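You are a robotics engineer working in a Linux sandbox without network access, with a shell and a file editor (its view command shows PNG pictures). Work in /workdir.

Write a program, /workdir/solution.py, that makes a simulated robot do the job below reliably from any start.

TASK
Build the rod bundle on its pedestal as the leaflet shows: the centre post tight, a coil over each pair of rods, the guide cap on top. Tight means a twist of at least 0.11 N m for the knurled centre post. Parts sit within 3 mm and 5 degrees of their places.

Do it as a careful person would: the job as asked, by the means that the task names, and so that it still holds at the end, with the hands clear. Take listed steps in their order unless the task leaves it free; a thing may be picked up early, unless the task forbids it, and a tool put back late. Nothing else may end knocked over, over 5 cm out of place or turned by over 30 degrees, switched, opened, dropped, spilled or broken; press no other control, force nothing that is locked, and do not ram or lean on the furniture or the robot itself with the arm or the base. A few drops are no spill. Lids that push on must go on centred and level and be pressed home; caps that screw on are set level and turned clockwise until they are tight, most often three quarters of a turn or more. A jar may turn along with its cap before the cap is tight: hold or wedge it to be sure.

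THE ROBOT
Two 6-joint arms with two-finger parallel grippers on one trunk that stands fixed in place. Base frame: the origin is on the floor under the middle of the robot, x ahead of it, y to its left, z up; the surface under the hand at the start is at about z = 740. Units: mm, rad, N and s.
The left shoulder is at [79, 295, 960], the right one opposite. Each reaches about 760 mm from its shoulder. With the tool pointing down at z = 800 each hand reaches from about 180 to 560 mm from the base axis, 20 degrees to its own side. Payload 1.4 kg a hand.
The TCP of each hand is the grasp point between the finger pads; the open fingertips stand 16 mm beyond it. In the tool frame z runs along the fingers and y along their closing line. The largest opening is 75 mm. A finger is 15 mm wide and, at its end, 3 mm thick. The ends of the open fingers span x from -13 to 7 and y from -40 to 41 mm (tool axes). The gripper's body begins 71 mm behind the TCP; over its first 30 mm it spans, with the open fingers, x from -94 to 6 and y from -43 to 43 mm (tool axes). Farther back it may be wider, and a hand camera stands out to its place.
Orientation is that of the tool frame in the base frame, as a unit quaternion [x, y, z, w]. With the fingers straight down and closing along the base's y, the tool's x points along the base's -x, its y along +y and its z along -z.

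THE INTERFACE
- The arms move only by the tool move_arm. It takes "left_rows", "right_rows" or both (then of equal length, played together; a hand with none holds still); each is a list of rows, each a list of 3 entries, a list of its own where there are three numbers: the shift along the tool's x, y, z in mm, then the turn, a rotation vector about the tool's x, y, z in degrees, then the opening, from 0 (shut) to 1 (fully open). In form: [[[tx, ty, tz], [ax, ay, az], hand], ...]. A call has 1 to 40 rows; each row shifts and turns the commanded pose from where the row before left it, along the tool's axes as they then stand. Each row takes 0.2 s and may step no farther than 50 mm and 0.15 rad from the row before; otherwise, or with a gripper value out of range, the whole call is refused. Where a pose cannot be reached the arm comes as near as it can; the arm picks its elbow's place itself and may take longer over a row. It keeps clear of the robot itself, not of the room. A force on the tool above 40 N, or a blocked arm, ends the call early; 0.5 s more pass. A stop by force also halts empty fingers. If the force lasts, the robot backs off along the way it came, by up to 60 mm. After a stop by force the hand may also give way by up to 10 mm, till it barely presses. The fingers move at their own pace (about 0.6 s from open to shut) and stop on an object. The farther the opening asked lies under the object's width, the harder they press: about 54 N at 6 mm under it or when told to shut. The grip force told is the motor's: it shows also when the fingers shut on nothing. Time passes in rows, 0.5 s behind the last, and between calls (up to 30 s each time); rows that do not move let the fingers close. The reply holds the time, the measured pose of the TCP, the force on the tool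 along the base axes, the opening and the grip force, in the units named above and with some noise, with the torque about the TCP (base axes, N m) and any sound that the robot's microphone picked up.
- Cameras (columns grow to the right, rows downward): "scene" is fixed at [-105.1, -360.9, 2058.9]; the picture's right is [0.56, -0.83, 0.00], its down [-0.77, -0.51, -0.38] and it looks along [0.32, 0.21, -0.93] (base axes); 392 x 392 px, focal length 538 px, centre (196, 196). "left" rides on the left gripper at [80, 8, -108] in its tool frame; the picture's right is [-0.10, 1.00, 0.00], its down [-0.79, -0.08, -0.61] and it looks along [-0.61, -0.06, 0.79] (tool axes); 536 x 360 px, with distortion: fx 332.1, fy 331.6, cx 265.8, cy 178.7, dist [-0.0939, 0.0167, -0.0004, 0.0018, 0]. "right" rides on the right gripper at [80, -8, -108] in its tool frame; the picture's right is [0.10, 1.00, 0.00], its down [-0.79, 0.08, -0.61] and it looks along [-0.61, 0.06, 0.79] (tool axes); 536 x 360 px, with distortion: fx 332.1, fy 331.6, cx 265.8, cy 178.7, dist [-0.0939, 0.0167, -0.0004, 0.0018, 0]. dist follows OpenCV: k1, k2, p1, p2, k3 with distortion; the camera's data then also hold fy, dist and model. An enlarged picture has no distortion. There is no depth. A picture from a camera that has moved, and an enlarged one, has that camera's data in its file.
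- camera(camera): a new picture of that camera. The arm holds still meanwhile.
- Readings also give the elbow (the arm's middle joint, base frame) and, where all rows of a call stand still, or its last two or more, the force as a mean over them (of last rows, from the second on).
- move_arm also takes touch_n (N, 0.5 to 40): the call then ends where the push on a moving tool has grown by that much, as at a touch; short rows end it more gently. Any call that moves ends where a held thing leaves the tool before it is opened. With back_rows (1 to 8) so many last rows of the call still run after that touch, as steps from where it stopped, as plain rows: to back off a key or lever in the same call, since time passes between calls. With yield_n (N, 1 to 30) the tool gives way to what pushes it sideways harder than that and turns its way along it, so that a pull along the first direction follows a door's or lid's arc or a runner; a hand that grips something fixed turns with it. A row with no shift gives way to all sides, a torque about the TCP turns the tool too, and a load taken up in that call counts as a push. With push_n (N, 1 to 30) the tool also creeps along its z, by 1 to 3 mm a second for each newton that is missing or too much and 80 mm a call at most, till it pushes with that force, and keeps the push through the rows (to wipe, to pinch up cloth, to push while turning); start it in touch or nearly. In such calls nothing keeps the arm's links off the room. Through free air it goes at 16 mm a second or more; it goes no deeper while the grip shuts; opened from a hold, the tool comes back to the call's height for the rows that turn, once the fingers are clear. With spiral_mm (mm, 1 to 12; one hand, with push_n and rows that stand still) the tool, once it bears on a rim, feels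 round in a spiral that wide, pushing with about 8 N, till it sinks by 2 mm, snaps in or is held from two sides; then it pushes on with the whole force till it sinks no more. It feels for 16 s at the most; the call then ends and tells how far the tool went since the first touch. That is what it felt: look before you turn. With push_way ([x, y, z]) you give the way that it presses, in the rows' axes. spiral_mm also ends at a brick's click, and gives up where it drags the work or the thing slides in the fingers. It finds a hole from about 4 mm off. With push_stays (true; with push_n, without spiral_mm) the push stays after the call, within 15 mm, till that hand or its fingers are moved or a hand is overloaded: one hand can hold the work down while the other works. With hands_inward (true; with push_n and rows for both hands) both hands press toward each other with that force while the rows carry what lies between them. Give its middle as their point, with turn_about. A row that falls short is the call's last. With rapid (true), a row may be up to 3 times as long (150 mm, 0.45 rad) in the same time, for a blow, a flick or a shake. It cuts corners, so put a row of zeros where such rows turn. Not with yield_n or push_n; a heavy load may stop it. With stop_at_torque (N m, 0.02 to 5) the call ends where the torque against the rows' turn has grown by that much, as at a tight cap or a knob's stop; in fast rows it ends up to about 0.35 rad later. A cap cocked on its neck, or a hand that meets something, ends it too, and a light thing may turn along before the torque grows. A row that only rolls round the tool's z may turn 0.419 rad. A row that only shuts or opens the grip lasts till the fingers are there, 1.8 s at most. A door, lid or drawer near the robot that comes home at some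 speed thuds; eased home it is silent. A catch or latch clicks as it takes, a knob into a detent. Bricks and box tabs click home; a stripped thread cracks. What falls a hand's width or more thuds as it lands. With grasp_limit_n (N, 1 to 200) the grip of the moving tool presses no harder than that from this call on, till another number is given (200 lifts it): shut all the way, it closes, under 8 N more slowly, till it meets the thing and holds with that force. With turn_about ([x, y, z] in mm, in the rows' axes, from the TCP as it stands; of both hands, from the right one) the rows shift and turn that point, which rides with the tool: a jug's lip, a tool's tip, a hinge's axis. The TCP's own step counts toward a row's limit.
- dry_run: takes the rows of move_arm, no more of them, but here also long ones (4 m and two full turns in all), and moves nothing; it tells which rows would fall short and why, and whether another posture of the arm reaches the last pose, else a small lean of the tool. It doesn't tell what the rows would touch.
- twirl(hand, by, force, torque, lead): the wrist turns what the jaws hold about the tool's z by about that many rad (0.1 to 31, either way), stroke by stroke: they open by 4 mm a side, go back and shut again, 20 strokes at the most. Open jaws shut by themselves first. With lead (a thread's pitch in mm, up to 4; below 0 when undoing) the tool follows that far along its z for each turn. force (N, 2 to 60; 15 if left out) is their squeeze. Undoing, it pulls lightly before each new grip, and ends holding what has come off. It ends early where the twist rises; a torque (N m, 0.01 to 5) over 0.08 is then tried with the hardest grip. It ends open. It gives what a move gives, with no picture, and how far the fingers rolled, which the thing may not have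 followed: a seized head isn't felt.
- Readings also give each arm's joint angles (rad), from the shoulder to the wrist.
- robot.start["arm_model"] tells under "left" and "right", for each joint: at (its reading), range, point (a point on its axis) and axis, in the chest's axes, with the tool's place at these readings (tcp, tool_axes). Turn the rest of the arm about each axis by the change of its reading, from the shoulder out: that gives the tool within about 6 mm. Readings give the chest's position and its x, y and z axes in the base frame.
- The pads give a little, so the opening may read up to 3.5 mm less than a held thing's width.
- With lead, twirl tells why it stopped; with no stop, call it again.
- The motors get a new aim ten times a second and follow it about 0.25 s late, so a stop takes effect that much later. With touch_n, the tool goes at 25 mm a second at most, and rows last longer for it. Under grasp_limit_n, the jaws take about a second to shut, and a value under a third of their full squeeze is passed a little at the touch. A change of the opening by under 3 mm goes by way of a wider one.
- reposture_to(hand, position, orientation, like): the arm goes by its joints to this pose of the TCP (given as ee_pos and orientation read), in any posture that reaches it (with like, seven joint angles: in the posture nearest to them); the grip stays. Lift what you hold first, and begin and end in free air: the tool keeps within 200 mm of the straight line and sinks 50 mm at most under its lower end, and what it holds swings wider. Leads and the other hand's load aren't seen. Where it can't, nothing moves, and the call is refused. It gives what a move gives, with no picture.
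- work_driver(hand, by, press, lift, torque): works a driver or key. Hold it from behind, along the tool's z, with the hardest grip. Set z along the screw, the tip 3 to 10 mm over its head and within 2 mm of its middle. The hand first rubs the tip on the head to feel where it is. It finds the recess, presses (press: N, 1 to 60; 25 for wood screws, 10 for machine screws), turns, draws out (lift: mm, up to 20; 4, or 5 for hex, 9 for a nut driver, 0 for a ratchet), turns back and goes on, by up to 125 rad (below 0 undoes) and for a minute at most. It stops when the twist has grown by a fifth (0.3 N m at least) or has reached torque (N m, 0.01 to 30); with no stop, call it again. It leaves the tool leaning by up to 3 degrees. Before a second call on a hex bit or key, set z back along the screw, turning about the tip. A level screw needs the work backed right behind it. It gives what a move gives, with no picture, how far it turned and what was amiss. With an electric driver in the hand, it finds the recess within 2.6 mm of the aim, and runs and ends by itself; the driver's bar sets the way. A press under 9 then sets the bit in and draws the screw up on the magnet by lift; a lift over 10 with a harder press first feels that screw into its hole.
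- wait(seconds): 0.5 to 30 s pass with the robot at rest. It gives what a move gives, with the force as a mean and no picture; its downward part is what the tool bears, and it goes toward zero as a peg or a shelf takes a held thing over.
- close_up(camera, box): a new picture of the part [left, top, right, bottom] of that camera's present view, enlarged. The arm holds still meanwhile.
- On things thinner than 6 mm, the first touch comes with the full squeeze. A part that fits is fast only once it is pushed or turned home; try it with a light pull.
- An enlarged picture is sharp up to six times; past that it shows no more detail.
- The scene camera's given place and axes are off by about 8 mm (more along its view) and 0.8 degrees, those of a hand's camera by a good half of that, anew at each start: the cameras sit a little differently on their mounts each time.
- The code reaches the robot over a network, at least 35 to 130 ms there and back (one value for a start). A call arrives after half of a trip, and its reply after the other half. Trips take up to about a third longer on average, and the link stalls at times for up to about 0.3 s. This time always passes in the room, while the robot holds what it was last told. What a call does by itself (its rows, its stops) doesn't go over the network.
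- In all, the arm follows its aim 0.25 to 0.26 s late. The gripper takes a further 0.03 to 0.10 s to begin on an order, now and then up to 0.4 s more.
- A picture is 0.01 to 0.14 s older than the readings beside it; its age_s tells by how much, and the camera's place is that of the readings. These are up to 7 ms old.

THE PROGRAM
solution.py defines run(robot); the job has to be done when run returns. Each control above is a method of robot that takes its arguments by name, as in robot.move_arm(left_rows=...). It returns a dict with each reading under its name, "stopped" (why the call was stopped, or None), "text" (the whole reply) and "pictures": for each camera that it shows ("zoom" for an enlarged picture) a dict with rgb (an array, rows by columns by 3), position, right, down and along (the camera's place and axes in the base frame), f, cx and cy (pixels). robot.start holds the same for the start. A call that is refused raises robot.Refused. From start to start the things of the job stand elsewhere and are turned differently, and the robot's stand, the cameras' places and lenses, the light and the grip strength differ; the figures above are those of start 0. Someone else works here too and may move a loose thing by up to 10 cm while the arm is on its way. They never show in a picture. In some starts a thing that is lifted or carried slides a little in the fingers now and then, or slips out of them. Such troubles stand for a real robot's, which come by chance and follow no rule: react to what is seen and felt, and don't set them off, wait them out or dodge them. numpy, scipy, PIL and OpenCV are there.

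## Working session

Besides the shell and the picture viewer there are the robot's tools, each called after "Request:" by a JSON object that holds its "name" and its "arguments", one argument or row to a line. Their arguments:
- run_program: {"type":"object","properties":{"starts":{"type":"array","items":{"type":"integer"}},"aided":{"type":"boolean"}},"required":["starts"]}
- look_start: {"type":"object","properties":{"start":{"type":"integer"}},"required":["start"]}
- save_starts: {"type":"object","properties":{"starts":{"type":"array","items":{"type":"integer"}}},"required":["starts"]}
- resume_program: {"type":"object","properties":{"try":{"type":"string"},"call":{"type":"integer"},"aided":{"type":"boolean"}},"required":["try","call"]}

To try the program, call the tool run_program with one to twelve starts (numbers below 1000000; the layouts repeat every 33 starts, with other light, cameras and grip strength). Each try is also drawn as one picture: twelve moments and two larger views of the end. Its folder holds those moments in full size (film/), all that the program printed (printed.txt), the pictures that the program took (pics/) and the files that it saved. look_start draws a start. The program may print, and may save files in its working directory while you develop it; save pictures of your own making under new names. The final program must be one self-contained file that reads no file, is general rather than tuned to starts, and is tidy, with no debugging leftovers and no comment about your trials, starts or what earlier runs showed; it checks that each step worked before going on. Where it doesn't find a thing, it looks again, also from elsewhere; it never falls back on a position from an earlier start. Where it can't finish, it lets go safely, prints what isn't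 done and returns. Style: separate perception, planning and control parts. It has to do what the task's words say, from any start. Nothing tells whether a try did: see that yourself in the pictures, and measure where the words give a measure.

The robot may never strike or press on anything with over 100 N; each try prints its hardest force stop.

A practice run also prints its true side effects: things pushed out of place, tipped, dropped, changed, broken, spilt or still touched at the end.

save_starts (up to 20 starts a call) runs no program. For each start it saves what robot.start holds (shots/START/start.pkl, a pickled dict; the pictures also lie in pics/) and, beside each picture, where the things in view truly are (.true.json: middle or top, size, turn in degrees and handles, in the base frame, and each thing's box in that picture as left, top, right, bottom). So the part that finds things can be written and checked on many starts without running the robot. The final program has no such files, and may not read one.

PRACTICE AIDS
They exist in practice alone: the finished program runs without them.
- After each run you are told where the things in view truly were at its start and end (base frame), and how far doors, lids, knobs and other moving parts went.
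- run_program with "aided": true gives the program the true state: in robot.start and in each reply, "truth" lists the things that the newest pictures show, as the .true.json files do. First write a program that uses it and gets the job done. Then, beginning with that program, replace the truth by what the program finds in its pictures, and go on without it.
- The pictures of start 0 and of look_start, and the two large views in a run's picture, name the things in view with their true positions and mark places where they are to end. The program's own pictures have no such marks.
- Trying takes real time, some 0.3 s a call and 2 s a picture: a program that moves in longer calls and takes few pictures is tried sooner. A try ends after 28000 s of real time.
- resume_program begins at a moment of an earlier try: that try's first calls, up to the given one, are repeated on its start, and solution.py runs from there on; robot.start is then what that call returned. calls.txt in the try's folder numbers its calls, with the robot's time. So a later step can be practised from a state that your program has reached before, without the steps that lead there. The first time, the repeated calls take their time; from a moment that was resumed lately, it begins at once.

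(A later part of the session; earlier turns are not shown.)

```bash
cd /workdir && cat src/e_finding.py
```

```text
# =====================================================================================
# Perception: finding the things, and where the hands truly are
# =====================================================================================
def colour_features(image):
    """Red and blue against green, and brightness, all as logarithms."""
    logs = np.log(image + 2)
    return logs[..., 0] - logs[..., 1], logs[..., 2] - logs[..., 1], logs.mean(-1)


class Palette:
    """Tells colours apart relative to the green table, as each camera has a cast of its own."""

    def __init__(self, views):
        red, blue, light = colour_features(np.vstack([view.image for view in views]))
        green = (red > -0.5) & (red < -0.12) & (blue > -0.3) & (blue < 0) & (light > 3.5)
        self.red, self.blue, self.light = (np.median(feature[green]) for feature in (red, blue, light))

    def masks(self, view):
        red, blue, light = colour_features(view.image)
        red, blue = red - self.red, blue - self.blue
        table = (np.hypot(red, blue) < 0.09) & (view.hidden == 0)
        light = light - (np.percentile(light[table], 70) if table.mean() > 0.03 else self.light)
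        copper = (red > 0.47) & (blue < -0.1)
        cream = (red > 0.17) & (red < 0.4) & (blue > -0.16) & (blue < 0.03) & (light > -0.25)
        near_copper = cv2.dilate(np.uint8(copper), np.ones((5, 5), np.uint8)) > 0
        masks = {"table": table, "copper": copper, "cream": cream, "blue": blue > 0.7, "bluish": blue > 0.38,
                 "brass": (red > 0.15) & (blue < -0.16) & ~near_copper,
                 "white": (red > 0.12) & (blue > 0.04) & (blue < 0.25) & (light > -0.4),
                 "black": (red > 0.08) & (blue > 0.03) & (blue < 0.36) & (light < -0.55)}
        return {name: mask & (view.hidden == 0) for name, mask in masks.items()}


def blob_places(view, mask, shape):
    """Middles of the patches of a mask that have about the size of this shape."""
    mask = cv2.morphologyEx(np.uint8(mask), cv2.MORPH_CLOSE, np.ones((3, 3), np.uint8))
    mask = cv2.morphologyEx(mask, cv2.MORPH_OPEN, np.ones((3, 3), np.uint8))
    _, _, stats, centres = cv2.connectedComponentsWithStats(mask)
    stand = shape.standing(shape.postures[0], TABLE_Z)
    places = []
    for area, centre in zip(stats[1:, cv2.CC_STAT_AREA], centres[1:]):
        place = view.at_height(centre, apply(stand, shape.middle)[2])
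        if area > 12 and distance(place, view.eye) < 750:
            expected = view.silhouette(Thing(shape, shift(place * (1, 1, 0)) @ stand).pieces()).sum()
            if 0.2 * expected < area < 3.5 * expected:
                places.append(place)
    return places


def outline_guesses(view, mask, shape, place, stands):
    """Poses over the origin, each moved to where its outline covers the mask best near a place.

    Gives those poses, how much they cover, and what share of their outline that is."""
    likely = np.where(view.hidden, 0, np.where(mask, 1, -0.7))
    patch, likely = view.patch(likely, place, 2.2 * shape.size, 110)
    guesses = []
    for stand in stands:
        height = apply(stand, shape.middle)[2]
        middle = patch.at_height((55, 55), height)
        outline = patch.silhouette(Thing(shape, shift(middle * (1, 1, 0)) @ stand).pieces())
        cover = cv2.matchTemplate(likely, np.float32(outline[20:90, 20:90]), cv2.TM_CCORR)
        _, best, _, corner = cv2.minMaxLoc(cover)
        middle = patch.at_height(np.add(corner, 35), height)
        guesses.append((shift(middle * (1, 1, 0)) @ stand, best, best / max(outline.sum(), 1)))
    return [np.array(column) for column in zip(*guesses)]


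def best_spin(view, fit):
    """A fit in that turn about its axis which shows the small marks best."""
    turned = [fit.pose @ turn("z", spin * DEG) for spin in fit.shape.spins]
    return max((fit_edges(view, Thing(fit.shape, T, spread(T, 1.5, (3, 3, 8), T))) for T in turned),
               key=lambda other: other.score) if len(turned) > 1 else fit


def recognise(view, mask, shape, place, postures, floors, tries=4):
    """The best fit of a shape near a place; its score is for both edges and colour."""
    stands = [shape.standing(posture, floor) for posture in postures for floor in floors]
    poses, covers, shares = outline_guesses(view, mask, shape, place, stands)
    order = np.argsort(-covers)[:tries]
    if shares[order[0]] < 0.1:
        return None
    fits = [fit_edges(view, Thing(shape, T, spread(T, (4, 4, 3 + len(floors)), 6))) for T in poses[order]]
    best = best_spin(view, fits[np.argmax([fit.score for fit in fits] + covers[order] / covers.max())])
    outline = (view.silhouette(best.pieces()) > 0) & (view.hidden == 0)
    best.score *= min(1.0, mask[outline].sum() / (0.45 * outline.sum() + 1))
    return best


def colour_share(view, masks, thing):
    """The share of a thing's visible outline that has its colour just inside; of a rod, only the nose counts."""
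    edges = visible_edges(view, thing.shape, thing.pose)
    if thing.shape is ROD:
        edges = edges[(edges[:, 2] > ROD.NOSE + 1) & (edges[:, 2] < ROD.LENGTH - 2)]
    inside = view.project(apply(thing.pose, edges[:, :3] - 1.8 * edges[:, 3:6]))
    return view.lookup(masks[thing.shape.colour], inside).sum() / max(len(edges), 1)


def fit_in_all(views, thing):
    """A thing fitted to several views in turn, with the mean of their scores."""
    fits = [thing]
    for view in views * 2:
        fits.append(refit(view, fits[-1], 0.7, 0.5))
    fits = fits[-len(views):]
    return replace(fits[-1], score=np.mean([fit.score for fit in fits]), found=sum(fit.found for fit in fits))


def recognise_anyhow(views, shape, place):
    """The best fit of a shape near a place, in any posture and at any height, from views with their masks."""
    heights = place[2] + np.arange(-30, 31, 4.0)
    around = np.stack(grid(*[np.linspace(-0.7, 0.7, 25) * shape.size] * 2, heights - place[2]), -1) + place
    inside = np.all([view.lookup(masks[shape.colour] | (view.hidden > 0), view.project(around), True)
                     for view, masks in views], axis=0)
    inside &= np.any([view.lookup(masks[shape.colour], view.project(around)) for view, masks in views], axis=0)
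    if not inside.any():
        return None
    middle = np.median(around[inside], axis=0)
    stands = rise(middle[2]) @ shape.any_postures @ shift(-shape.middle)
    guesses = [outline_guesses(view, masks[shape.colour] & (view.hidden == 0), shape, middle, stands)
               for view, masks in views]
    order = np.argsort(-sum(covers / max(covers.max(), 1) for _, covers, _ in guesses))[:16]
    views = [view for view, _ in views]
    starts = [best_spin(views[0], fit_edges(views[0], Thing(shape, T, spread(T, 5, 10)))) for T in guesses[0][0][order]]
    return max((fit_in_all(views, start) for start in starts), key=merit)


def find_fingertips(view, opening):
    """How far the fingers are shifted from where the camera's given place would have them."""
    shape = Fingertips(opening)
    edges = shape.edges(view.eye)
    shifts = shift(np.stack(grid(*[np.arange(-18, 18.1, 1.5)] * 3), -1))
    light = colour_features(view.image)[2]
    contrast = sum(side * view.lookup(light, view.project(apply(shifts, edges[:, :3] + side * edges[:, 3:6])))
                   for side in (1, -1))
    T = shifts[np.argmax(contrast.clip(-0.5, 0.5).mean(1))]
    return fit_edges(view, Thing(shape, T, spread(T, 3, 0.01)))


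def find_leaflet(views):
    """The leaflet's pose from pairs of a view and its masks: white within its border, table around it."""
    half, along = LEAFLET.WIDTH / 2, np.linspace(-0.9, 0.9, 13) * LEAFLET.WIDTH / 2
    heights = np.linspace(15, 200, 7)

    def border(gap):
        front = np.c_[0 * along - gap, along, 0 * along] if gap > 0 else LEAFLET.sheet(along, 0 * along - gap)
        return np.vstack([front, LEAFLET.sheet(*grid((-half - gap, half + gap), heights))])

    best = np.array([600.0, 0, 0])
    for steps, counts, gap in (((12, 20, 5 * DEG), (18, 15, 3), 14), ((3, 4, 1.25 * DEG), (6, 7, 4), 5)):
        x, y, yaw = grid(*[b + s * np.arange(-n, n + 1) for b, s, n in zip(best, steps, counts)])
        poses = shift(np.c_[x, y, 0 * x + TABLE_Z]) @ turn("z", yaw)
        inner, outer = apply(poses, border(-gap)), apply(poses, border(gap))
        votes = sum((view.lookup(masks["white"], view.project(inner))
                     & view.lookup(masks["table"], view.project(outer))).sum(1) for view, masks in views)
        winners = votes >= 0.95 * votes.max()
        best = np.array([x[winners].mean(), y[winners].mean(), yaw[winners].mean()])
    return Thing(LEAFLET, shift((best[0], best[1], TABLE_Z)) @ turn("z", best[2]), fitted=True)


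def table_bounds(views):
    """The least and greatest x and y at which the table is seen."""
    points = []
    for view, masks in views:
        solid = cv2.erode(np.uint8(masks["table"]), np.ones((7, 7), np.uint8))
        points.append(view.at_height(np.argwhere(solid[::3, ::3])[:, ::-1] * 3, TABLE_Z))
    return np.percentile(np.vstack(points)[:, :2], (0.1, 99.9), axis=0)


def bare_spots(views):
    """Places on the table, each with the radius within which nothing but table was seen."""
    x, y = np.arange(150, 700, 10), np.arange(-600, 600, 10)
    cells = np.stack(grid(x, y, [TABLE_Z]), -1)
    bare = np.any([view.lookup(masks["table"], view.project(cells)) for view, masks in views], axis=0)
    room = cv2.distanceTransform(np.pad(np.uint8(bare).reshape(len(x), -1), 1), cv2.DIST_L2, 5)[1:-1, 1:-1]
    return np.c_[cells, 10 * room.ravel()][bare]


def update_stock(scene, views, shape, upset=False):
    """Brings the loose things of one kind up to date with wide views, given as pairs with their masks."""
    alike = (PEDESTAL, COLLAR) if shape is COLLAR or not upset else ()
    backdrop = [box_corners(*scene.SHELF)] + [piece for thing in scene.things for piece in thing.pieces()
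                                              if thing.fitted and thing.shape in (LEAFLET, shape, *alike)]
    views = [(view.without(backdrop, 4), masks) for view, masks in views]
    places, near = [], 12 + shape.size / 4
    for view, masks in views:
        mask = masks[shape.colour] & (view.hidden == 0)
        places += [(view, mask, place) for place in blob_places(view, mask, shape) if scene.on_table(place)]
    for thing in scene.loose(shape):
        in_view = any(distance(view.eye, thing.middle) < 450 and view.shows(apply(thing.pose, shape.corners)).all()
                      for view, _ in views)
        seen = any(distance(place[:2], thing.middle[:2]) < near for *_, place in places)
        if in_view and not seen and not thing.inspected:
            scene.things.remove(thing)
    places.sort(key=lambda entry: -entry[0].shows(circle(shape.size / 2, entry[2], 12)).mean()
                + distance(entry[0].eye, entry[2]) / 1000)
    tried = []
    for view, mask, place in places:
        known = any(distance(place[:2], thing.middle[:2]) < near and thing.score > 0.7 and thing.found > 45
                    for thing in scene.loose(shape))
        if known or sum(distance(place, old) < near for old in tried) > 1:
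            continue
        tried.append(place)
        floors = scene.floors(shape, place) if upset else scene.floors()
        fit = recognise(view, mask, shape, place, shape.all_postures if upset else shape.postures, floors, 3)
        if fit and fit.score > (0.25 if upset else 0.35) + 0.12 * scene.letdowns(fit):
            rivals = [fit] + [thing for thing in scene.loose(shape) if distance(fit.middle, thing.middle) < near]
            scene.things = [thing for thing in scene.things if thing not in rivals]
            scene.things.append(max(rivals, key=merit))
    for thing in sorted(scene.loose(shape), key=merit):
        if scene.missing(shape) < 0:
            scene.things.remove(thing)


def racked_rods(rack, places=RACK.PLACES):
    poses = [shift(apply(rack.pose, place - UP * RACK.DEPTH)) for place in places]
    return [Thing(ROD, T, spread(T, 0.7, (1.5, 1.5, 0.1))) for T in poses]


def nose_absent(view, masks, rod):
    """Whether a view shows the place of a rod's nose with nothing blue at it."""
    nose = apply(rod.pose, UP * ROD.BLUE)
    around = nose + np.stack(grid(*[(-3, 0, 3)] * 3), -1)
    return bool(view.shows(nose)) and not view.lookup(masks["blue"], view.project(around)).any()


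def find_rack(scene, view, masks, near, places):
    """The rack near a point: cream within the border of its top, and a blue nose over each of these places."""
    noses = places + UP * (ROD.BLUE - RACK.DEPTH)
    cream = masks["cream"] & (view.silhouette(scene.fitted(PEDESTAL)[0].pieces()) == 0)
    others = [thing for thing in scene.things if scene.holder(thing).shape is not RACK]
    to_blue = cv2.distanceTransform(np.uint8(~masks["blue"]), cv2.DIST_L2, 3) / view.scale(near + 100 * UP)

    def ranked(T, steps, counts, gap):
        x, y, yaw = grid(*[step * np.arange(-n, n + 1) for step, n in zip(steps, counts)])
        poses = T @ shift(np.c_[x, y, 0 * x]) @ turn("z", yaw * DEG)
        inner, outer, under = (view.lookup(cream, view.project(apply(poses, points))) for points in
                               (RACK.border(-gap), RACK.border(gap), RACK.border(gap) - 2 * UP * RACK.HALF))
        nose_gaps = view.lookup(to_blue, view.project(apply(poses, noses)), 99)
        return poses[np.argsort(-(inner & ~(outer & under)).sum(1) - 3 * np.exp(-(nose_gaps / gap) ** 2).sum(1))]

    rough, fits = ranked(shift(np.r_[near[:2], RACK.TOP]), (9, 9, 8), (13, 13, 22), 9), []
    for _ in range(4):
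        T = ranked(rough[0], (2, 2, 1.5), (6, 6, 5), 2.5)[0]
        rough = rough[distance(apply(rough, RACK.PLACES[:1])[:, 0], apply(rough[0], RACK.PLACES[0])) > 15]
        rack = Thing(RACK, T, spread(T, (4, 4, 2), (0.4, 0.4, 2)))
        rack = fit_edges(view.among(others + racked_rods(rack, places)), rack)
        absent = sum(nose_absent(view, masks, rod) for rod in racked_rods(rack, places))
        fits.append(replace(rack, score=rack.score * 0.88 ** absent))
    return max(fits, key=merit)


def spot_rack(scene, views):
    """The full rack, from the wide view that shows it best."""
    backdrop = [piece for thing in scene.things if thing.fitted for piece in thing.pieces()]
    best = Thing(RACK, np.eye(4))
    for view, masks in views:
        for place in blob_places(view, masks["cream"] & (view.without(backdrop, 4).hidden == 0), RACK):
            if scene.on_table(place) and merit(best) < 65:
                best = max(best, find_rack(scene, view, masks, place, RACK.PLACES), key=merit)
    return best


def bar_likeness(view, masks):
    """From 0 to 1, how clearly each pixel lies on a bar about as wide as a rod: a dark or a less green one."""
    size = int(4.5 * ROD.RADIUS * view.scale(view.at_height(view.centre, TABLE_Z))) | 1
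    disc = cv2.getStructuringElement(cv2.MORPH_ELLIPSE, (size, size))
    red, _, light = colour_features(view.image)
    least, most = (cv2.morphologyEx(red, kind, disc) for kind in (cv2.MORPH_OPEN, cv2.MORPH_CLOSE))
    green = np.median(red[masks["table"]]) if masks["table"].any() else -0.26
    dark = (least > green + 0.14) | (most > green + 0.25)
    bar = np.maximum((least < green + 0.14) * (red - least) / 0.16,
                     dark * cv2.morphologyEx(light, cv2.MORPH_BLACKHAT, disc) / 0.3)
    return np.clip(bar - 0.2, 0, 1) * (view.hidden == 0)


def may_rest(scene, poses):
    """Whether a rod could rest at each pose: clear of other things, and level, upright or leaning on one of them."""
    axis = apply(poses, np.outer(np.linspace(5, ROD.LENGTH - 5, 12), UP))
    gaps = scene.gaps_at(axis, [rod for rod in scene.loose(ROD) if scene.holder(rod) is rod])
    leans = np.where(axis[..., 2] > np.percentile(axis[..., 2], 30, axis=1, keepdims=True), gaps, np.inf).min(1) < 10
    return (gaps.min(1) > -2) & (leans | (abs(poses[:, 2, 2]) < 0.08) | (poses[:, 2, 2] > 0.998))


def trace_rod(scene, views, pixel):
    """The rod whose nose the first view shows at a pixel, along whichever way all views show a bar."""
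    view, postures = views[0][0], all_ways(steepest=120, step=3)
    ray, poses = view.rays(pixel), []
    for floor in [TABLE_Z] + scene.floors(ROD, view.at_height(pixel, TABLE_Z)):
        height = floor + ROD.RADIUS + np.maximum(*np.outer((ROD.BLUE, ROD.BLUE - ROD.LENGTH), postures[:, 2, 2]))
        poses.append(shift(view.eye + np.outer((height - view.eye[2]) / ray[2], ray)) @ postures @ rise(-ROD.BLUE))
    poses = np.vstack(poses)
    body, beyond, nose = (apply(poses, np.outer(heights, UP))
                          for heights in (np.arange(3, 96, 6), (-7, -12, -17), [ROD.BLUE]))
    votes = 1.5 * (abs(poses[:, 2, 2]) < 0.01) + 6 * may_rest(scene, poses)
    for other, masks in views:
        slack = np.ones((1 if other is view else int(5 * other.scale(nose[0, 0])) | 1,) * 2, np.uint8)
        bars, blue = cv2.dilate(bar_likeness(other, masks), slack), cv2.dilate(np.uint8(masks["bluish"]), slack)
        votes += (other.lookup(bars, other.project(body)).sum(1) - other.lookup(bars, other.project(beyond)).sum(1)
                  + 4 * other.lookup(blue, other.project(nose))[:, 0]) * (1 if other is view else 0.6)
    fits = [fit_edges(view, Thing(ROD, T, spread(T, 2, (2, 2, 0.1), T @ rise(ROD.BLUE))))
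            for T in poses[np.r_[np.argsort(-votes)[:5], np.argmax(votes * (poses[:, 2, 2] > 0.9999))]]]
    return max(fits, key=merit)


def stray_noses(scene, view, masks, known):
    """The pixels at which a view shows what may be a blue nose, other than these rods'; the bluest first."""
    print_area = LEAFLET.sheet(*grid((-LEAFLET.WIDTH / 2, LEAFLET.WIDTH / 2), (25, LEAFLET.LENGTH)))
    hidden = [box_corners(*scene.SHELF), apply(scene.fitted(LEAFLET)[0].pose, print_area)]
    around_nose = np.vstack([circle(8, UP * z, 8) for z in (ROD.NOSE - 3, ROD.LENGTH + 3)])
    hidden += [apply(rod.pose, around_nose) for rod in known]
    free, blueness, noses = view.without(hidden, 3).hidden == 0, colour_features(view.image)[1], []
    for colour in ("bluish", "blue"):
        mask = cv2.morphologyEx(np.uint8(masks[colour]), cv2.MORPH_CLOSE, np.ones((3, 3), np.uint8))
        _, labels, stats, centres = cv2.connectedComponentsWithStats(mask)
        for label, (area, centre) in enumerate(zip(stats[:, cv2.CC_STAT_AREA], centres)):
            place = view.at_height(centre, TABLE_Z)
            scale = view.scale(place)
            if (label and scene.on_table(place) and 20 < area / scale ** 2 < 400 and view.lookup(free, centre)
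                    and all(distance(centre, other) > 12 * scale for _, other in noses)):
                noses.append((np.percentile(blueness[labels == label], 80), centre))
    return [centre for _, centre in sorted(noses, key=lambda nose: -nose[0])]


def update_rods(scene, view, masks):
    """Adds the missing rods that a wide view shows: standing in the rack, or strayed."""
    for rod in racked_rods(scene.loose(RACK)[0]):
        if (scene.missing(ROD) > 0 and not nose_absent(view, masks, rod)
                and all(distance(other.middle, rod.middle) > 15 for other in scene.loose(ROD))):
            fit = refit(view.among(scene.things), rod, 2.0, 1.0)
            if fit.score > 0.7 + 0.1 * scene.letdowns(fit) and fit.found > 15:
                scene.things.append(rod)
    fits = [trace_rod(scene, [(view, masks)], pixel)
            for pixel in stray_noses(scene, view, masks, scene.loose(ROD) + scene.fitted(ROD))[:3]]
    for fit in sorted(fits, key=merit, reverse=True)[:max(scene.missing(ROD), 0)]:
        if fit.score > 0.65 + 0.1 * scene.letdowns(fit) and fit.found > 45:
            scene.things.append(fit)


def pinched(shape, T, frame):
    """A part that was at T in the tool's frame, once the pads have squared and centred it."""
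    point = apply(frame, PAD)
    T = turned_about(T, aligning(T[:3, 2], T[:3, 2] * (1, 0, 1)), apply(T, point))
    T = shift(-apply(T, point) * (0, 1, 0)) @ T
    return Thing(shape, T, spread(T, (1.5, 0.5, 1.0), (1.0, 2.5, 2.5), shift(PAD)))


def nose_slide(view, blue, T):
    """How far a rod that was at T has slid along itself, going by where its blue nose is seen."""
    heights, slides = np.arange(92.5, 126), np.arange(-25.0, 13)
    radii = np.interp(heights, (ROD.TAPER, ROD.LENGTH), (ROD.RADIUS, ROD.TIP))
    facing = unit(apply(inverse(T), view.eye) * (1, 1, 0))
    P = apply(T @ rise(slides), np.outer(radii, facing) + np.outer(heights, UP))
    seen, nose = view.lookup(blue, view.project(P)), (heights > ROD.NOSE) & (heights < ROD.LENGTH)
    votes = np.where(nose, 2 * seen - view.shows(P), -seen).sum(1)
    best = np.argmax(votes)
    return slides[best] if votes[best] > max(votes[abs(slides) < 2].max() + 2, 6) else 0.0


def fit_held(view, masks, tool, held):
    """The part in a hand, in the tool's frame.  Where it isn't as before, it is sought slid and swung."""
    T = tool @ held.pose
    loose = spread(T, (2, 0.5, 2), (1, 4, 3), tool @ shift(PAD))
    slid = nose_slide(view, masks["blue"], T) if held.shape is ROD else 0.0
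    T = T @ rise(slid)
    best = fit_edges(view, Thing(held.shape, T, loose if slid else held.cov + loose / 50))
    slides = (0,) if held.shape is ROD else range(-15, 16, 5)
    for enough, gain, slides, swings in ((0.93, 6, (0,), (0,)), (0.7, 15, slides, range(-30, 31, 6))):
        if best.score < enough:
            pads, axis = apply(tool, PAD), np.r_[0, 0, 0, tool[:3, 1]]
            starts = [turned_about(T @ rise(float(slide)), twist(axis * swing * DEG), pads)
                      for slide, swing in zip(*grid(slides, swings))]
            fit = max((fit_edges(view, Thing(held.shape, start, loose)) for start in starts), key=merit)
            fit = fit_edges(view, Thing(held.shape, fit.pose, loose))
            if merit(fit) > merit(best) + gain and fit.found > best.found + gain / 2:
                best = fit
    return replace(best, pose=inverse(tool) @ best.pose)


def foot_on(view, T, level):
    """Where a rod near pose T meets a light face at a level: going down the rod, the first step to brighter."""
    eye = apply(inverse(T), view.eye)
    rim = circle(ROD.RADIUS - 0.5, (0, 0, 0), 36)
    feet = T @ rise((level - T[2, 3]) / T[2, 2] + np.arange(12, -12, -0.2))
    pixels = view.project(apply(feet, rim[unit(rim) @ unit(eye * (1, 1, 0)) > 0.6]))
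    light = cv2.remap(colour_features(view.image)[2], np.float32(pixels), None, cv2.INTER_LINEAR,
                      borderMode=cv2.BORDER_REPLICATE).mean(1)
    steps = light[6:] - light[:-6]
    peaks = 4 + np.flatnonzero((steps[1:-1] >= steps[:-2]) & (steps[1:-1] > steps[2:])
                               & (steps[1:-1] > max(0.1, 0.4 * steps.max())))
    if not len(peaks) or view.lookup(view.hidden, pixels[max(peaks[0] - 12, 0):peaks[0] + 5]).any():
        return None
    return view.at_height(view.project(feet[peaks[0], :3, 3]), level)


def with_foot_at(T, foot):
    """The pose of a held rod, swung and slid in the pads so that its lower end is at a point."""
    swung = turned_about(T, aligning(T[:3, 3] - PAD, foot - PAD), PAD)
    return pose(swung[:3, :3], foot)


@dataclass
class Sighting:
    """The pedestal as fitted in the frame of a tool, and the joint angles at the time."""

    kinematics: Kinematics
    joints: np.ndarray
    pedestal: Thing


def calibrate(sightings):
    """Fits the errors of the arms so that all sightings agree on a level pedestal; gives that pedestal."""
    groups = []
    first = sightings[0].kinematics.tool(sightings[0].joints) @ sightings[0].pedestal.pose
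    start = np.r_[first[:2, 3], np.arctan2(first[1, 0], first[0, 0])]
    for kinematics in {sighting.kinematics: None for sighting in sightings}:
        own = [sighting for sighting in sightings if sighting.kinematics is kinematics]
        q = np.array([sighting.joints for sighting in own])
        seen, weights = [], []
        for sighting, tool in zip(own, kinematics.tool(q)):
            T = sighting.pedestal.pose
            quarter = QUARTERS[np.argmax((tool @ T @ QUARTERS)[:, :3, 0] @ first[:3, 0])]
            cov = sighting.pedestal.cov + spread(T, 0.35, 0.12)
            seen.append((T, inverse(quarter)))
            weights.append(np.linalg.cholesky(np.linalg.inv(cov)).T)
        groups.append((kinematics, q, kinematics.gravity_torque(q), *np.swapaxes(seen, 0, 1), np.array(weights)))

    def pedestal_pose(x):
        return shift((x[0], x[1], TABLE_Z + PEDESTAL.HEIGHT)) @ turn("z", x[2])

    def residuals(x):
        parts = [x[3:]]
        for (kinematics, q, torque, seen, quarters, weights), errors in zip(groups, x[3:].reshape(-1, 24)):
            kinematics.errors = errors * kinematics.ERROR_SIZE
            miss = untwist(inverse(kinematics.tool(q, torque) @ seen) @ pedestal_pose(x) @ quarters)
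            miss = np.einsum("nij,nj->ni", weights, miss)
            parts.append((miss / (1 + (miss ** 2).sum(1, keepdims=True) / 25) ** 0.25).ravel())
        return np.concatenate(parts)

    x = least_squares(residuals, np.r_[start, np.zeros(24 * len(groups))], x_scale="jac").x
    misfit = np.sqrt(np.mean(residuals(x)[len(x) - 3:] ** 2))
    return Thing(PEDESTAL, pedestal_pose(x), spread(pedestal_pose(x), 0.3, 0.1), 1 / max(misfit, 1), fitted=True)
```

```bash
cd /workdir && cat src/a_geometry.py src/c_robot.py src/d_vision.py
```

```text
"""Builds the rod bundle on its pedestal: collar, centre post, eight rods, four coils, guide cap.

The file has six parts: geometry, models of the things and of the robot, perception, planning,
control, and the job itself.  Lengths are in mm, angles in rad, poses are 4 x 4 matrices.
"""
from copy import copy
from dataclasses import dataclass, replace

import cv2
import numpy as np
from scipy.optimize import least_squares
from scipy.spatial.transform import Rotation

# =====================================================================================
# Geometry
# =====================================================================================
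DEG = np.pi / 180
UP = np.array([0.0, 0.0, 1.0])
TABLE_Z = 740.0


def pose(R, p=(0, 0, 0)):
    R, p = np.asarray(R, float), np.asarray(p, float)
    T = np.zeros(np.broadcast_shapes(R.shape[:-2], p.shape[:-1]) + (4, 4))
    T[..., :3, :3], T[..., :3, 3], T[..., 3, 3] = R, p, 1
    return T


def shift(p):
    return pose(np.eye(3), p)


def rise(height):
    return shift(np.multiply.outer(height, UP))


def turn(axis, angle):
    i, j = {"x": (1, 2), "y": (2, 0), "z": (0, 1)}[axis]
    T = np.zeros(np.shape(angle) + (4, 4)) + np.eye(4)
    T[..., i, i] = T[..., j, j] = np.cos(angle)
    T[..., j, i], T[..., i, j] = np.sin(angle), -np.sin(angle)
    return T


def inverse(T):
    R = np.swapaxes(T[..., :3, :3], -1, -2)
    return pose(R, -(R @ T[..., :3, 3:])[..., 0])


def apply(T, P):
    """Points P (..., 3) carried by one pose, or points (n, 3) carried by each of many poses."""
    moved = np.asarray(P, float) @ np.swapaxes(T[..., :3, :3], -1, -2)
    return moved + (T[:3, 3] if T.ndim == 2 else T[..., None, :3, 3])


def twist(x):
    """The pose for a shift x[:3] and a rotation vector x[3:]."""
    return pose(Rotation.from_rotvec(x[..., 3:]).as_matrix(), x[..., :3])


def untwist(T):
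    return np.concatenate([T[..., :3, 3], Rotation.from_matrix(T[..., :3, :3]).as_rotvec()], -1)


def unit(v):
    v = np.asarray(v, float)
    return v / (np.linalg.norm(v, axis=-1, keepdims=True) + 1e-12)


def distance(a, b):
    return np.linalg.norm(np.subtract(a, b), axis=-1)


def angle_between(a, b):
    return np.arccos(np.clip((unit(a) * unit(b)).sum(-1), -1, 1))


def aligning(a, b):
    """The smallest rotation that takes direction a to direction b."""
    return twist(np.r_[0, 0, 0, unit(np.cross(a, b)) * angle_between(a, b)])


def turned_about(T, rotation, point):
    return shift(point) @ rotation @ shift(-np.asarray(point)) @ T


def spread(T, mm, degrees, frame=None):
    """Covariance of a twist of T, from deviations along and about the axes of another frame.

    Without a frame, these are the world's axes at T's origin."""
    between = inverse(T) @ (shift(T[:3, 3]) if frame is None else frame)
    R = between[:3, :3]
    A = np.block([[R, np.cross(between[:3, 3], R.T).T], [np.zeros((3, 3)), R]])
    A = A * np.r_[np.ones(3) * mm, np.ones(3) * degrees * DEG]
    return A @ A.T


def grid(*axes):
    """All combinations of the given values, one flat array for each."""
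    return [a.ravel() for a in np.meshgrid(*axes, indexing="ij")]


def hand_down(yaw, pitch):
    """Fingers down, then leaning by pitch toward the direction yaw; the camera is on the other side."""
    return turn("z", yaw) @ turn("y", np.pi - pitch)


# =====================================================================================
# Model of the robot
# =====================================================================================
class Kinematics:
    """One arm: the ideal linkage that the readings follow, and the true one as calibrated."""

    SHOULDER, UPPER_ARM, FOREARM, WRIST, TCP = 20.0, 264.0, (-60.0, 0.0, 245.0), 74.0, (44.0, 0.0, 166.3)
    LOW = np.array([-2.58, -1.53, 0.36, -1.53, 0.04, -2.05])
    HIGH = np.array([3.01, 2.05, 3.05, 1.53, 3.10, 2.05])
    MASSES = ((1, 1.2, (0, 0, 132)), (2, 0.9, (-50, 0, 120)), (3, 0.45, (0, 0, 50)),
              (4, 0.35, (0, 0, 20)), (5, 0.7, (10, 0, 70)))
    # Expected size of the errors: joint offsets, sag per N m, place of the base, place of the tool.
    ERROR_SIZE = np.r_[[2.5 * DEG] * 6, np.array([0.01, 0.15, 0.2, 0.6, 0.6, 0.6]) * DEG,
                       12, 4, 5, np.array([0.4, 1.2, 0.1]) * DEG, [1.5] * 3, [0.5 * DEG] * 3]

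    def __init__(self, side):
        self.sign = 1.0 if side == "right" else -1.0
        self.base = np.array([60.0, -300.0 * self.sign, 960.0])
        self.errors = np.zeros(24)

    def links(self, q):
        """Frames of the six links and of the tool."""
        q = np.moveaxis(q, -1, 0)
        frames = [shift(self.base) @ turn("z", self.sign * q[0])]
        for offset, joint in (((self.SHOULDER, 0, 0), turn("y", q[1])),
                              ((0, 0, self.UPPER_ARM), turn("y", q[2])),
                              (self.FOREARM, turn("y", q[3])),
                              ((0, 0, self.WRIST), turn("x", self.sign * (q[4] - np.pi / 2))),
                              ((0, 0, 0), turn("z", self.sign * q[5])),
                              (self.TCP, np.eye(4))):
            frames.append(frames[-1] @ shift(offset) @ joint)
        return frames

    def ideal_tool(self, q):
        return self.links(q)[-1]

    def ideal_joints(self, T):
        """Joint angles for a pose of the ideal linkage; out of reach, the elbow comes out straight."""
        wrist = T[..., :3, 3] - T[..., :3, :3] @ self.TCP - self.base
        swing = np.arctan2(wrist[..., 1], wrist[..., 0])
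        R = turn("z", -swing) @ T
        pitch = (np.arctan2(R[..., 0, 2], R[..., 2, 2]) + 1) % (2 * np.pi) - 1
        lean = -np.arcsin(np.clip(R[..., 1, 2], -1, 1))
        roll = np.arctan2(R[..., 1, 0], R[..., 1, 1])
        x = np.hypot(wrist[..., 0], wrist[..., 1]) - self.SHOULDER - self.WRIST * np.sin(pitch)
        z = wrist[..., 2] - self.WRIST * np.cos(pitch)
        a, b = self.UPPER_ARM, np.linalg.norm(self.FOREARM)
        bend = np.arccos(np.clip((x * x + z * z - a * a - b * b) / (2 * a * b), -1, 1))
        shoulder = np.arctan2(x, z) - np.arctan2(b * np.sin(bend), a + b * np.cos(bend))
        elbow = bend + np.arctan2(-self.FOREARM[0], self.FOREARM[2])
        return np.stack([self.sign * swing, shoulder, elbow, pitch - shoulder - elbow,
                         np.pi / 2 + self.sign * lean, self.sign * roll], -1)

    def gravity_torque(self, q):
        frames, torque = self.links(q), np.zeros(np.shape(q))
        for link, mass, centre in self.MASSES:
            place = frames[link][..., :3, :] @ np.r_[centre, 1]
            for joint, axis, sign in ((1, 1, 1), (2, 1, 1), (3, 1, 1), (4, 0, self.sign), (5, 2, self.sign)):
                if joint <= link:
                    moment = np.cross(place - frames[joint][..., :3, 3], -9.81e-3 * mass * UP)
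                    torque[..., joint] += sign * (moment * frames[joint][..., :3, axis]).sum(-1)
        return torque

    def _ends(self):
        return turned_about(np.eye(4), twist(self.errors[12:18]), self.base), twist(self.errors[18:])

    def tool(self, q, torque=None):
        """Where the tool truly is at these readings."""
        torque = self.gravity_torque(q) if torque is None else torque
        base, tool = self._ends()
        return base @ self.ideal_tool(q + self.errors[:6] + self.errors[6:12] * torque) @ tool

    def joints(self, T):
        """The readings at which the tool truly is at T."""
        base, tool = self._ends()
        q = self.ideal_joints(inverse(base) @ T @ inverse(tool)) - self.errors[:6]
        return q - self.errors[6:12] * self.gravity_torque(q)

    def margin(self, q):
        """How far the joints are from their limits and the elbow from being straight."""
        stretched = q[..., 2] + self.errors[2] - self.LOW[2]
        return np.minimum(np.minimum(q - self.LOW, self.HIGH - q).min(-1), stretched)


class Gripper:
    """The hand in the tool's frame: convex pieces for what it hides, spheres for what it may touch."""

    FULL = 75.0
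    # Cuts through a finger: z, least x, greatest x, thickness.
    CUTS = np.array([(16, -3.7, 7, 2.85), (0, -17.8, 7.5, 5.35), (-12, -34, 7.5, 7.4), (-22, -51, 7.5, 11.5),
                     (-35, -94, 7.5, 16.5), (-58, -94, 7.5, 22)])

    def __init__(self, camera_place):
        finger = []
        for z in np.r_[16:-23:-3.8, -29:-59:-7]:
            low, high, thick = (np.interp(-z, -self.CUTS[:, 0], self.CUTS[:, k]) for k in (1, 2, 3))
            radius = min(thick / 2, 5.5)
            along = np.linspace(low + radius, high - radius, int((high - low) / max(3.5, 1.5 * radius)) + 1)
            finger += [(x, y, z, radius) for x in along for y in {radius, thick - radius}]
        self.finger = np.array(finger)
        body = [(x, y, z, 14) for x in np.linspace(-82, -5, 6) for y in np.linspace(-36, 36, 6) for z in (-72, -88)]
        body += [(-44, 0, z, 33) for z in (-105, -130, -155)]
        body += [(*(camera_place + (4, 0, -6)), 23)]
        body += [(*p, 12) for p in np.linspace(camera_place + (0, 0, -12), (-10, 0, -110), 7)]
        self.body = np.array(body)

    def spheres(self, opening):
        finger = self.finger + (0, opening / 2, 0, 0)
        return np.vstack([finger, finger * (1, -1, 1, 1), self.body])

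    def pieces(self, opening):
        pieces = [np.array([(x, y, z) for x in (-95, 8) for y in (-50, 50) for z in (-56, -95)])]
        for side in (1, -1):
            for cuts in zip(self.CUTS, self.CUTS[1:]):
                pieces.append(np.array([(x, side * (opening / 2 + y), z) for z, low, high, thick in cuts
                                        for x in (low, high) for y in (0, thick)]))
        return pieces


def arm_spheres(kinematics, q):
    """Spheres around the forearm and the wrist, for each row of joint angles."""
    frames = kinematics.links(q)
    along = [(2, (-60, 0, z), 40) for z in (0, 60, 120, 180, 245)] + [(3, (0, 0, 35), 42), (4, (0, 0, 0), 42)]
    centres = np.stack([frames[link][..., :3, :] @ np.r_[p, 1] for link, p, _ in along], -2)
    radii = np.broadcast_to([[r] for *_, r in along], centres.shape[:-1] + (1,))
    return np.concatenate([centres, radii], -1)


# =====================================================================================
# Perception: pictures and the fitting of shapes to them
# =====================================================================================
def camera_pose(picture):
    axes = np.array([picture["right"], picture["down"], picture["along"]]).T
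    return pose(Rotation.from_matrix(axes).as_matrix(), picture["position"])


class View:
    """An undistorted picture, the pose of its camera, which pixels are hidden, and what may hide more."""

    blockers = ()
    exact = False  # whether the camera's pose was put right by things in the picture

    def __init__(self, picture, camera):
        self.image = cv2.GaussianBlur(picture["rgb"].astype(np.float32), (0, 0), 0.8)
        self.focal, self.centre = picture["f"], np.array([picture["cx"], picture["cy"]]) - 0.5
        self.camera = camera
        self.hidden = np.zeros(self.image.shape[:2], np.uint8)

    @property
    def eye(self):
        return self.camera[:3, 3]

    def project(self, P):
        local = apply(inverse(self.camera), P)
        return local[..., :2] / np.maximum(local[..., 2:], 1) * self.focal + self.centre

    def rays(self, pixels):
        flat = (np.asarray(pixels, float) - self.centre) / self.focal
        return unit(np.concatenate([flat, np.ones(flat.shape[:-1] + (1,))], -1)) @ self.camera[:3, :3].T

    def at_height(self, pixels, z):
        rays = self.rays(pixels)
        return self.eye + rays * (z - self.eye[2]) / np.minimum(rays[..., 2:], -1e-3)

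    def scale(self, point):
        """Pixels per mm at a point."""
        return self.focal / max(apply(inverse(self.camera), point)[2], 1)

    def silhouette(self, pieces):
        mask = np.zeros_like(self.hidden)
        for piece in pieces:
            outline = cv2.convexHull(np.int32(np.clip(self.project(piece), -2e4, 2e4) * 16))
            cv2.fillConvexPoly(mask, outline, 1, shift=4)
        return mask

    def without(self, pieces, border=2):
        """The same view, with what these convex pieces cover counted as hidden."""
        other = copy(self)
        other.hidden = self.hidden | cv2.dilate(self.silhouette(pieces), np.ones((2 * border + 1,) * 2, np.uint8))
        return other

    def among(self, things):
        """The same view, with these things hiding whatever lies behind or within them."""
        other = copy(self)
        other.blockers = things
        return other

    def patch(self, layer, point, mm, pixels):
        """A small square view around a point, and a layer of this picture as it lies in that view."""
        other, factor = copy(self), pixels / (mm * self.scale(point))
        offset = pixels / 2 - self.project(point) * factor
        other.focal, other.centre = self.focal * factor, self.centre * factor + offset
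        other.hidden = np.zeros((pixels, pixels), np.uint8)
        smooth = cv2.GaussianBlur(np.float32(layer), (0, 0), 0.4 / factor)
        return other, cv2.warpAffine(smooth, np.c_[np.eye(2) * factor, offset], (pixels, pixels))

    def lookup(self, layer, pixels, outside=0):
        x, y = np.moveaxis(np.rint(pixels).astype(int), -1, 0)
        rows, columns = layer.shape
        inside = (x > 2) & (x < columns - 3) & (y > 2) & (y < rows - 3)
        return np.where(inside, layer[y.clip(0, rows - 1), x.clip(0, columns - 1)], outside)

    def shows(self, P):
        return self.lookup(self.hidden, self.project(P), 1) == 0


def visible_edges(view, shape, T):
    eye = apply(inverse(T), view.eye)
    edges = shape.edges(eye)
    edges = edges[view.shows(apply(T, edges[:, :3]))]
    steps = np.r_[0.7, 1.5, 2.5, 4, 6, 8:60:3.0][:, None]
    toward_eye = edges[:, None, :3] + unit(eye - edges[:, :3])[:, None] * steps
    edges = edges[(shape.distance(toward_eye) > -0.12).all(1)]
    steps = np.arange(2, 150, 4.0)
    P = apply(T, edges[:, :3])
    toward_eye, free = P[:, None] + unit(view.eye - P)[:, None] * steps[:, None], np.ones(len(P), bool)
    for thing in view.blockers if len(P) else ():
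        if distance(toward_eye[::4, ::2], thing.middle).min() < thing.shape.size / 2 + 10:
            free &= (thing.distance(toward_eye) > np.minimum(0.1 * steps - 0.7, 1.5)).all(1)
    return edges[free]


def match_edges(view, T, edges, window, shadowed=False):
    """Seeks each edge along its normal in the picture; gives the place, the normal and a weight.

    A shadowed thing is told from green or blue ground by its hue alone."""
    pixels = view.project(apply(T, edges[:, :3]))
    normal = unit((edges[:, 3:6] @ (inverse(view.camera) @ T)[:3, :3].T)[:, :2])
    offsets = np.arange(-window - 1, window + 1.01, 0.5)
    across = pixels[:, None] + normal[:, None] * offsets[:, None]
    along = normal[:, None, ::-1] * (-1.5, 1.5)
    profile = sum(cv2.remap(view.image, np.float32(across + k * along), None, cv2.INTER_CUBIC,
                            borderMode=cv2.BORDER_REPLICATE) for k in (-1, 0, 1)) / 3
    slope, offsets = profile[:, 2:] - profile[:, :-2], offsets[1:-1]
    strength = np.linalg.norm(slope, axis=2) / 1.7
    if shadowed:
        hue = 100 * np.log(np.maximum(profile[..., 1], 5) / np.maximum(profile[..., 0], 5))
        strength = np.where(hue.max(1, keepdims=True) > 12, hue[:, 2:] - hue[:, :-2], strength)
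    strength = np.where(edges[:, 6:].any(1)[:, None], np.einsum("nkc,nc->nk", slope, edges[:, 6:]), strength)
    before, middle, after = strength[:, :-2], strength[:, 1:-1], strength[:, 2:]
    peaks = np.where((middle >= after) & (middle > before), np.maximum(middle, 0), 0)
    best = np.arange(len(edges)), np.argmax(np.sqrt(peaks) * np.exp(-0.5 * (offsets[1:-1] / window) ** 2), 1)
    refinement = 0.25 * (before - after)[best] / np.minimum((before - 2 * middle + after)[best], -1e-6)
    found = pixels + normal * (offsets[1:-1][best[1]] + refinement.clip(-0.5, 0.5))[:, None]
    return found, normal, np.where(peaks[best] > 1.2, np.minimum(peaks[best] / 4, 1), 0)


def fit_edges(view, thing):
    """The thing as this view shows it: its edges fitted to the picture, under its pose as a prior.

    A seventh unknown takes up the blur that makes all outlines look a little wider or narrower."""
    shape, T, swell = thing.shape, thing.pose, 0.0
    scale = view.scale(apply(T, shape.middle))
    prior = np.zeros((7, 7))
    prior[:6, :6], prior[6, 6] = np.linalg.inv(thing.cov), (0.25 + shape.blur * scale) ** -2
    doubt = np.sqrt(np.trace(thing.cov[:3, :3]) / 3 + np.trace(thing.cov[3:, 3:]) / 3 * (shape.size / 4) ** 2)
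    widest = np.clip(2 * doubt * scale, 4, np.clip(shape.size * scale / 12, 4, 22))
    for window in np.r_[np.geomspace(widest, 2, 3 + int(widest / 5)), 2]:
        edges = visible_edges(view, shape, T)
        if len(edges) < 12:
            return Thing(shape, thing.pose, thing.cov)
        found, normal, weight = match_edges(view, T, edges, window, shape is ROD and T[2, 2] < 0.6)
        for tolerance in np.maximum(window / np.array([1, 1.75, 2.5]), 0.8):
            to_camera = inverse(view.camera) @ T
            P = apply(to_camera, edges[:, :3])
            error = ((found - view.project(apply(T, edges[:, :3]))) * normal).sum(1) - swell
            slope = np.c_[normal, -(normal * P[:, :2]).sum(1) / P[:, 2]] * view.focal / P[:, 2:] @ to_camera[:3, :3]
            J = np.c_[slope, np.cross(edges[:, :3], slope), np.ones(len(P))]
            w = weight / (1 + (error / tolerance) ** 2) ** 2 / tolerance ** 2
            information = J.T @ (J * w[:, None]) + prior
            so_far = np.r_[untwist(inverse(thing.pose) @ T), swell]
            step = np.linalg.solve(information, J.T @ (w * error) - prior @ so_far)
            T, swell = T @ twist(step[:6]), swell + step[6]
    met = (weight > 0.3) & (abs(error) < 1.2)
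    return Thing(shape, T, np.linalg.inv(information)[:6, :6], float(met.mean()), int(met.sum()))


def merit(fit):
    """How much speaks for a fit: the edges that were found, less a part of those that weren't."""
    return fit.found * (1.7 - 0.7 / max(fit.score, 0.1))


def refit(view, thing, mm, degrees):
    """The thing as a further view shows it, given that it may seem to have moved by so much."""
    return fit_edges(view, Thing(thing.shape, thing.pose, thing.cov + spread(thing.pose, mm, degrees)))


def refit_nearby(view, thing, mm, degrees):
    """The same; where the fit is poor, the thing is also sought a little aside."""
    best = refit(view, thing, mm, degrees)
    if best.score < 0.75:
        fits = [refit(view, replace(thing, pose=shift(aside) @ thing.pose), mm, degrees)
                for aside in np.vstack([circle(3.5, (0, 0, 0), 6), circle(7, (0, 0, 0), 10)])]
        best = max([best] + fits, key=lambda fit: merit(fit) - distance(fit.middle, thing.middle))
    return best
```

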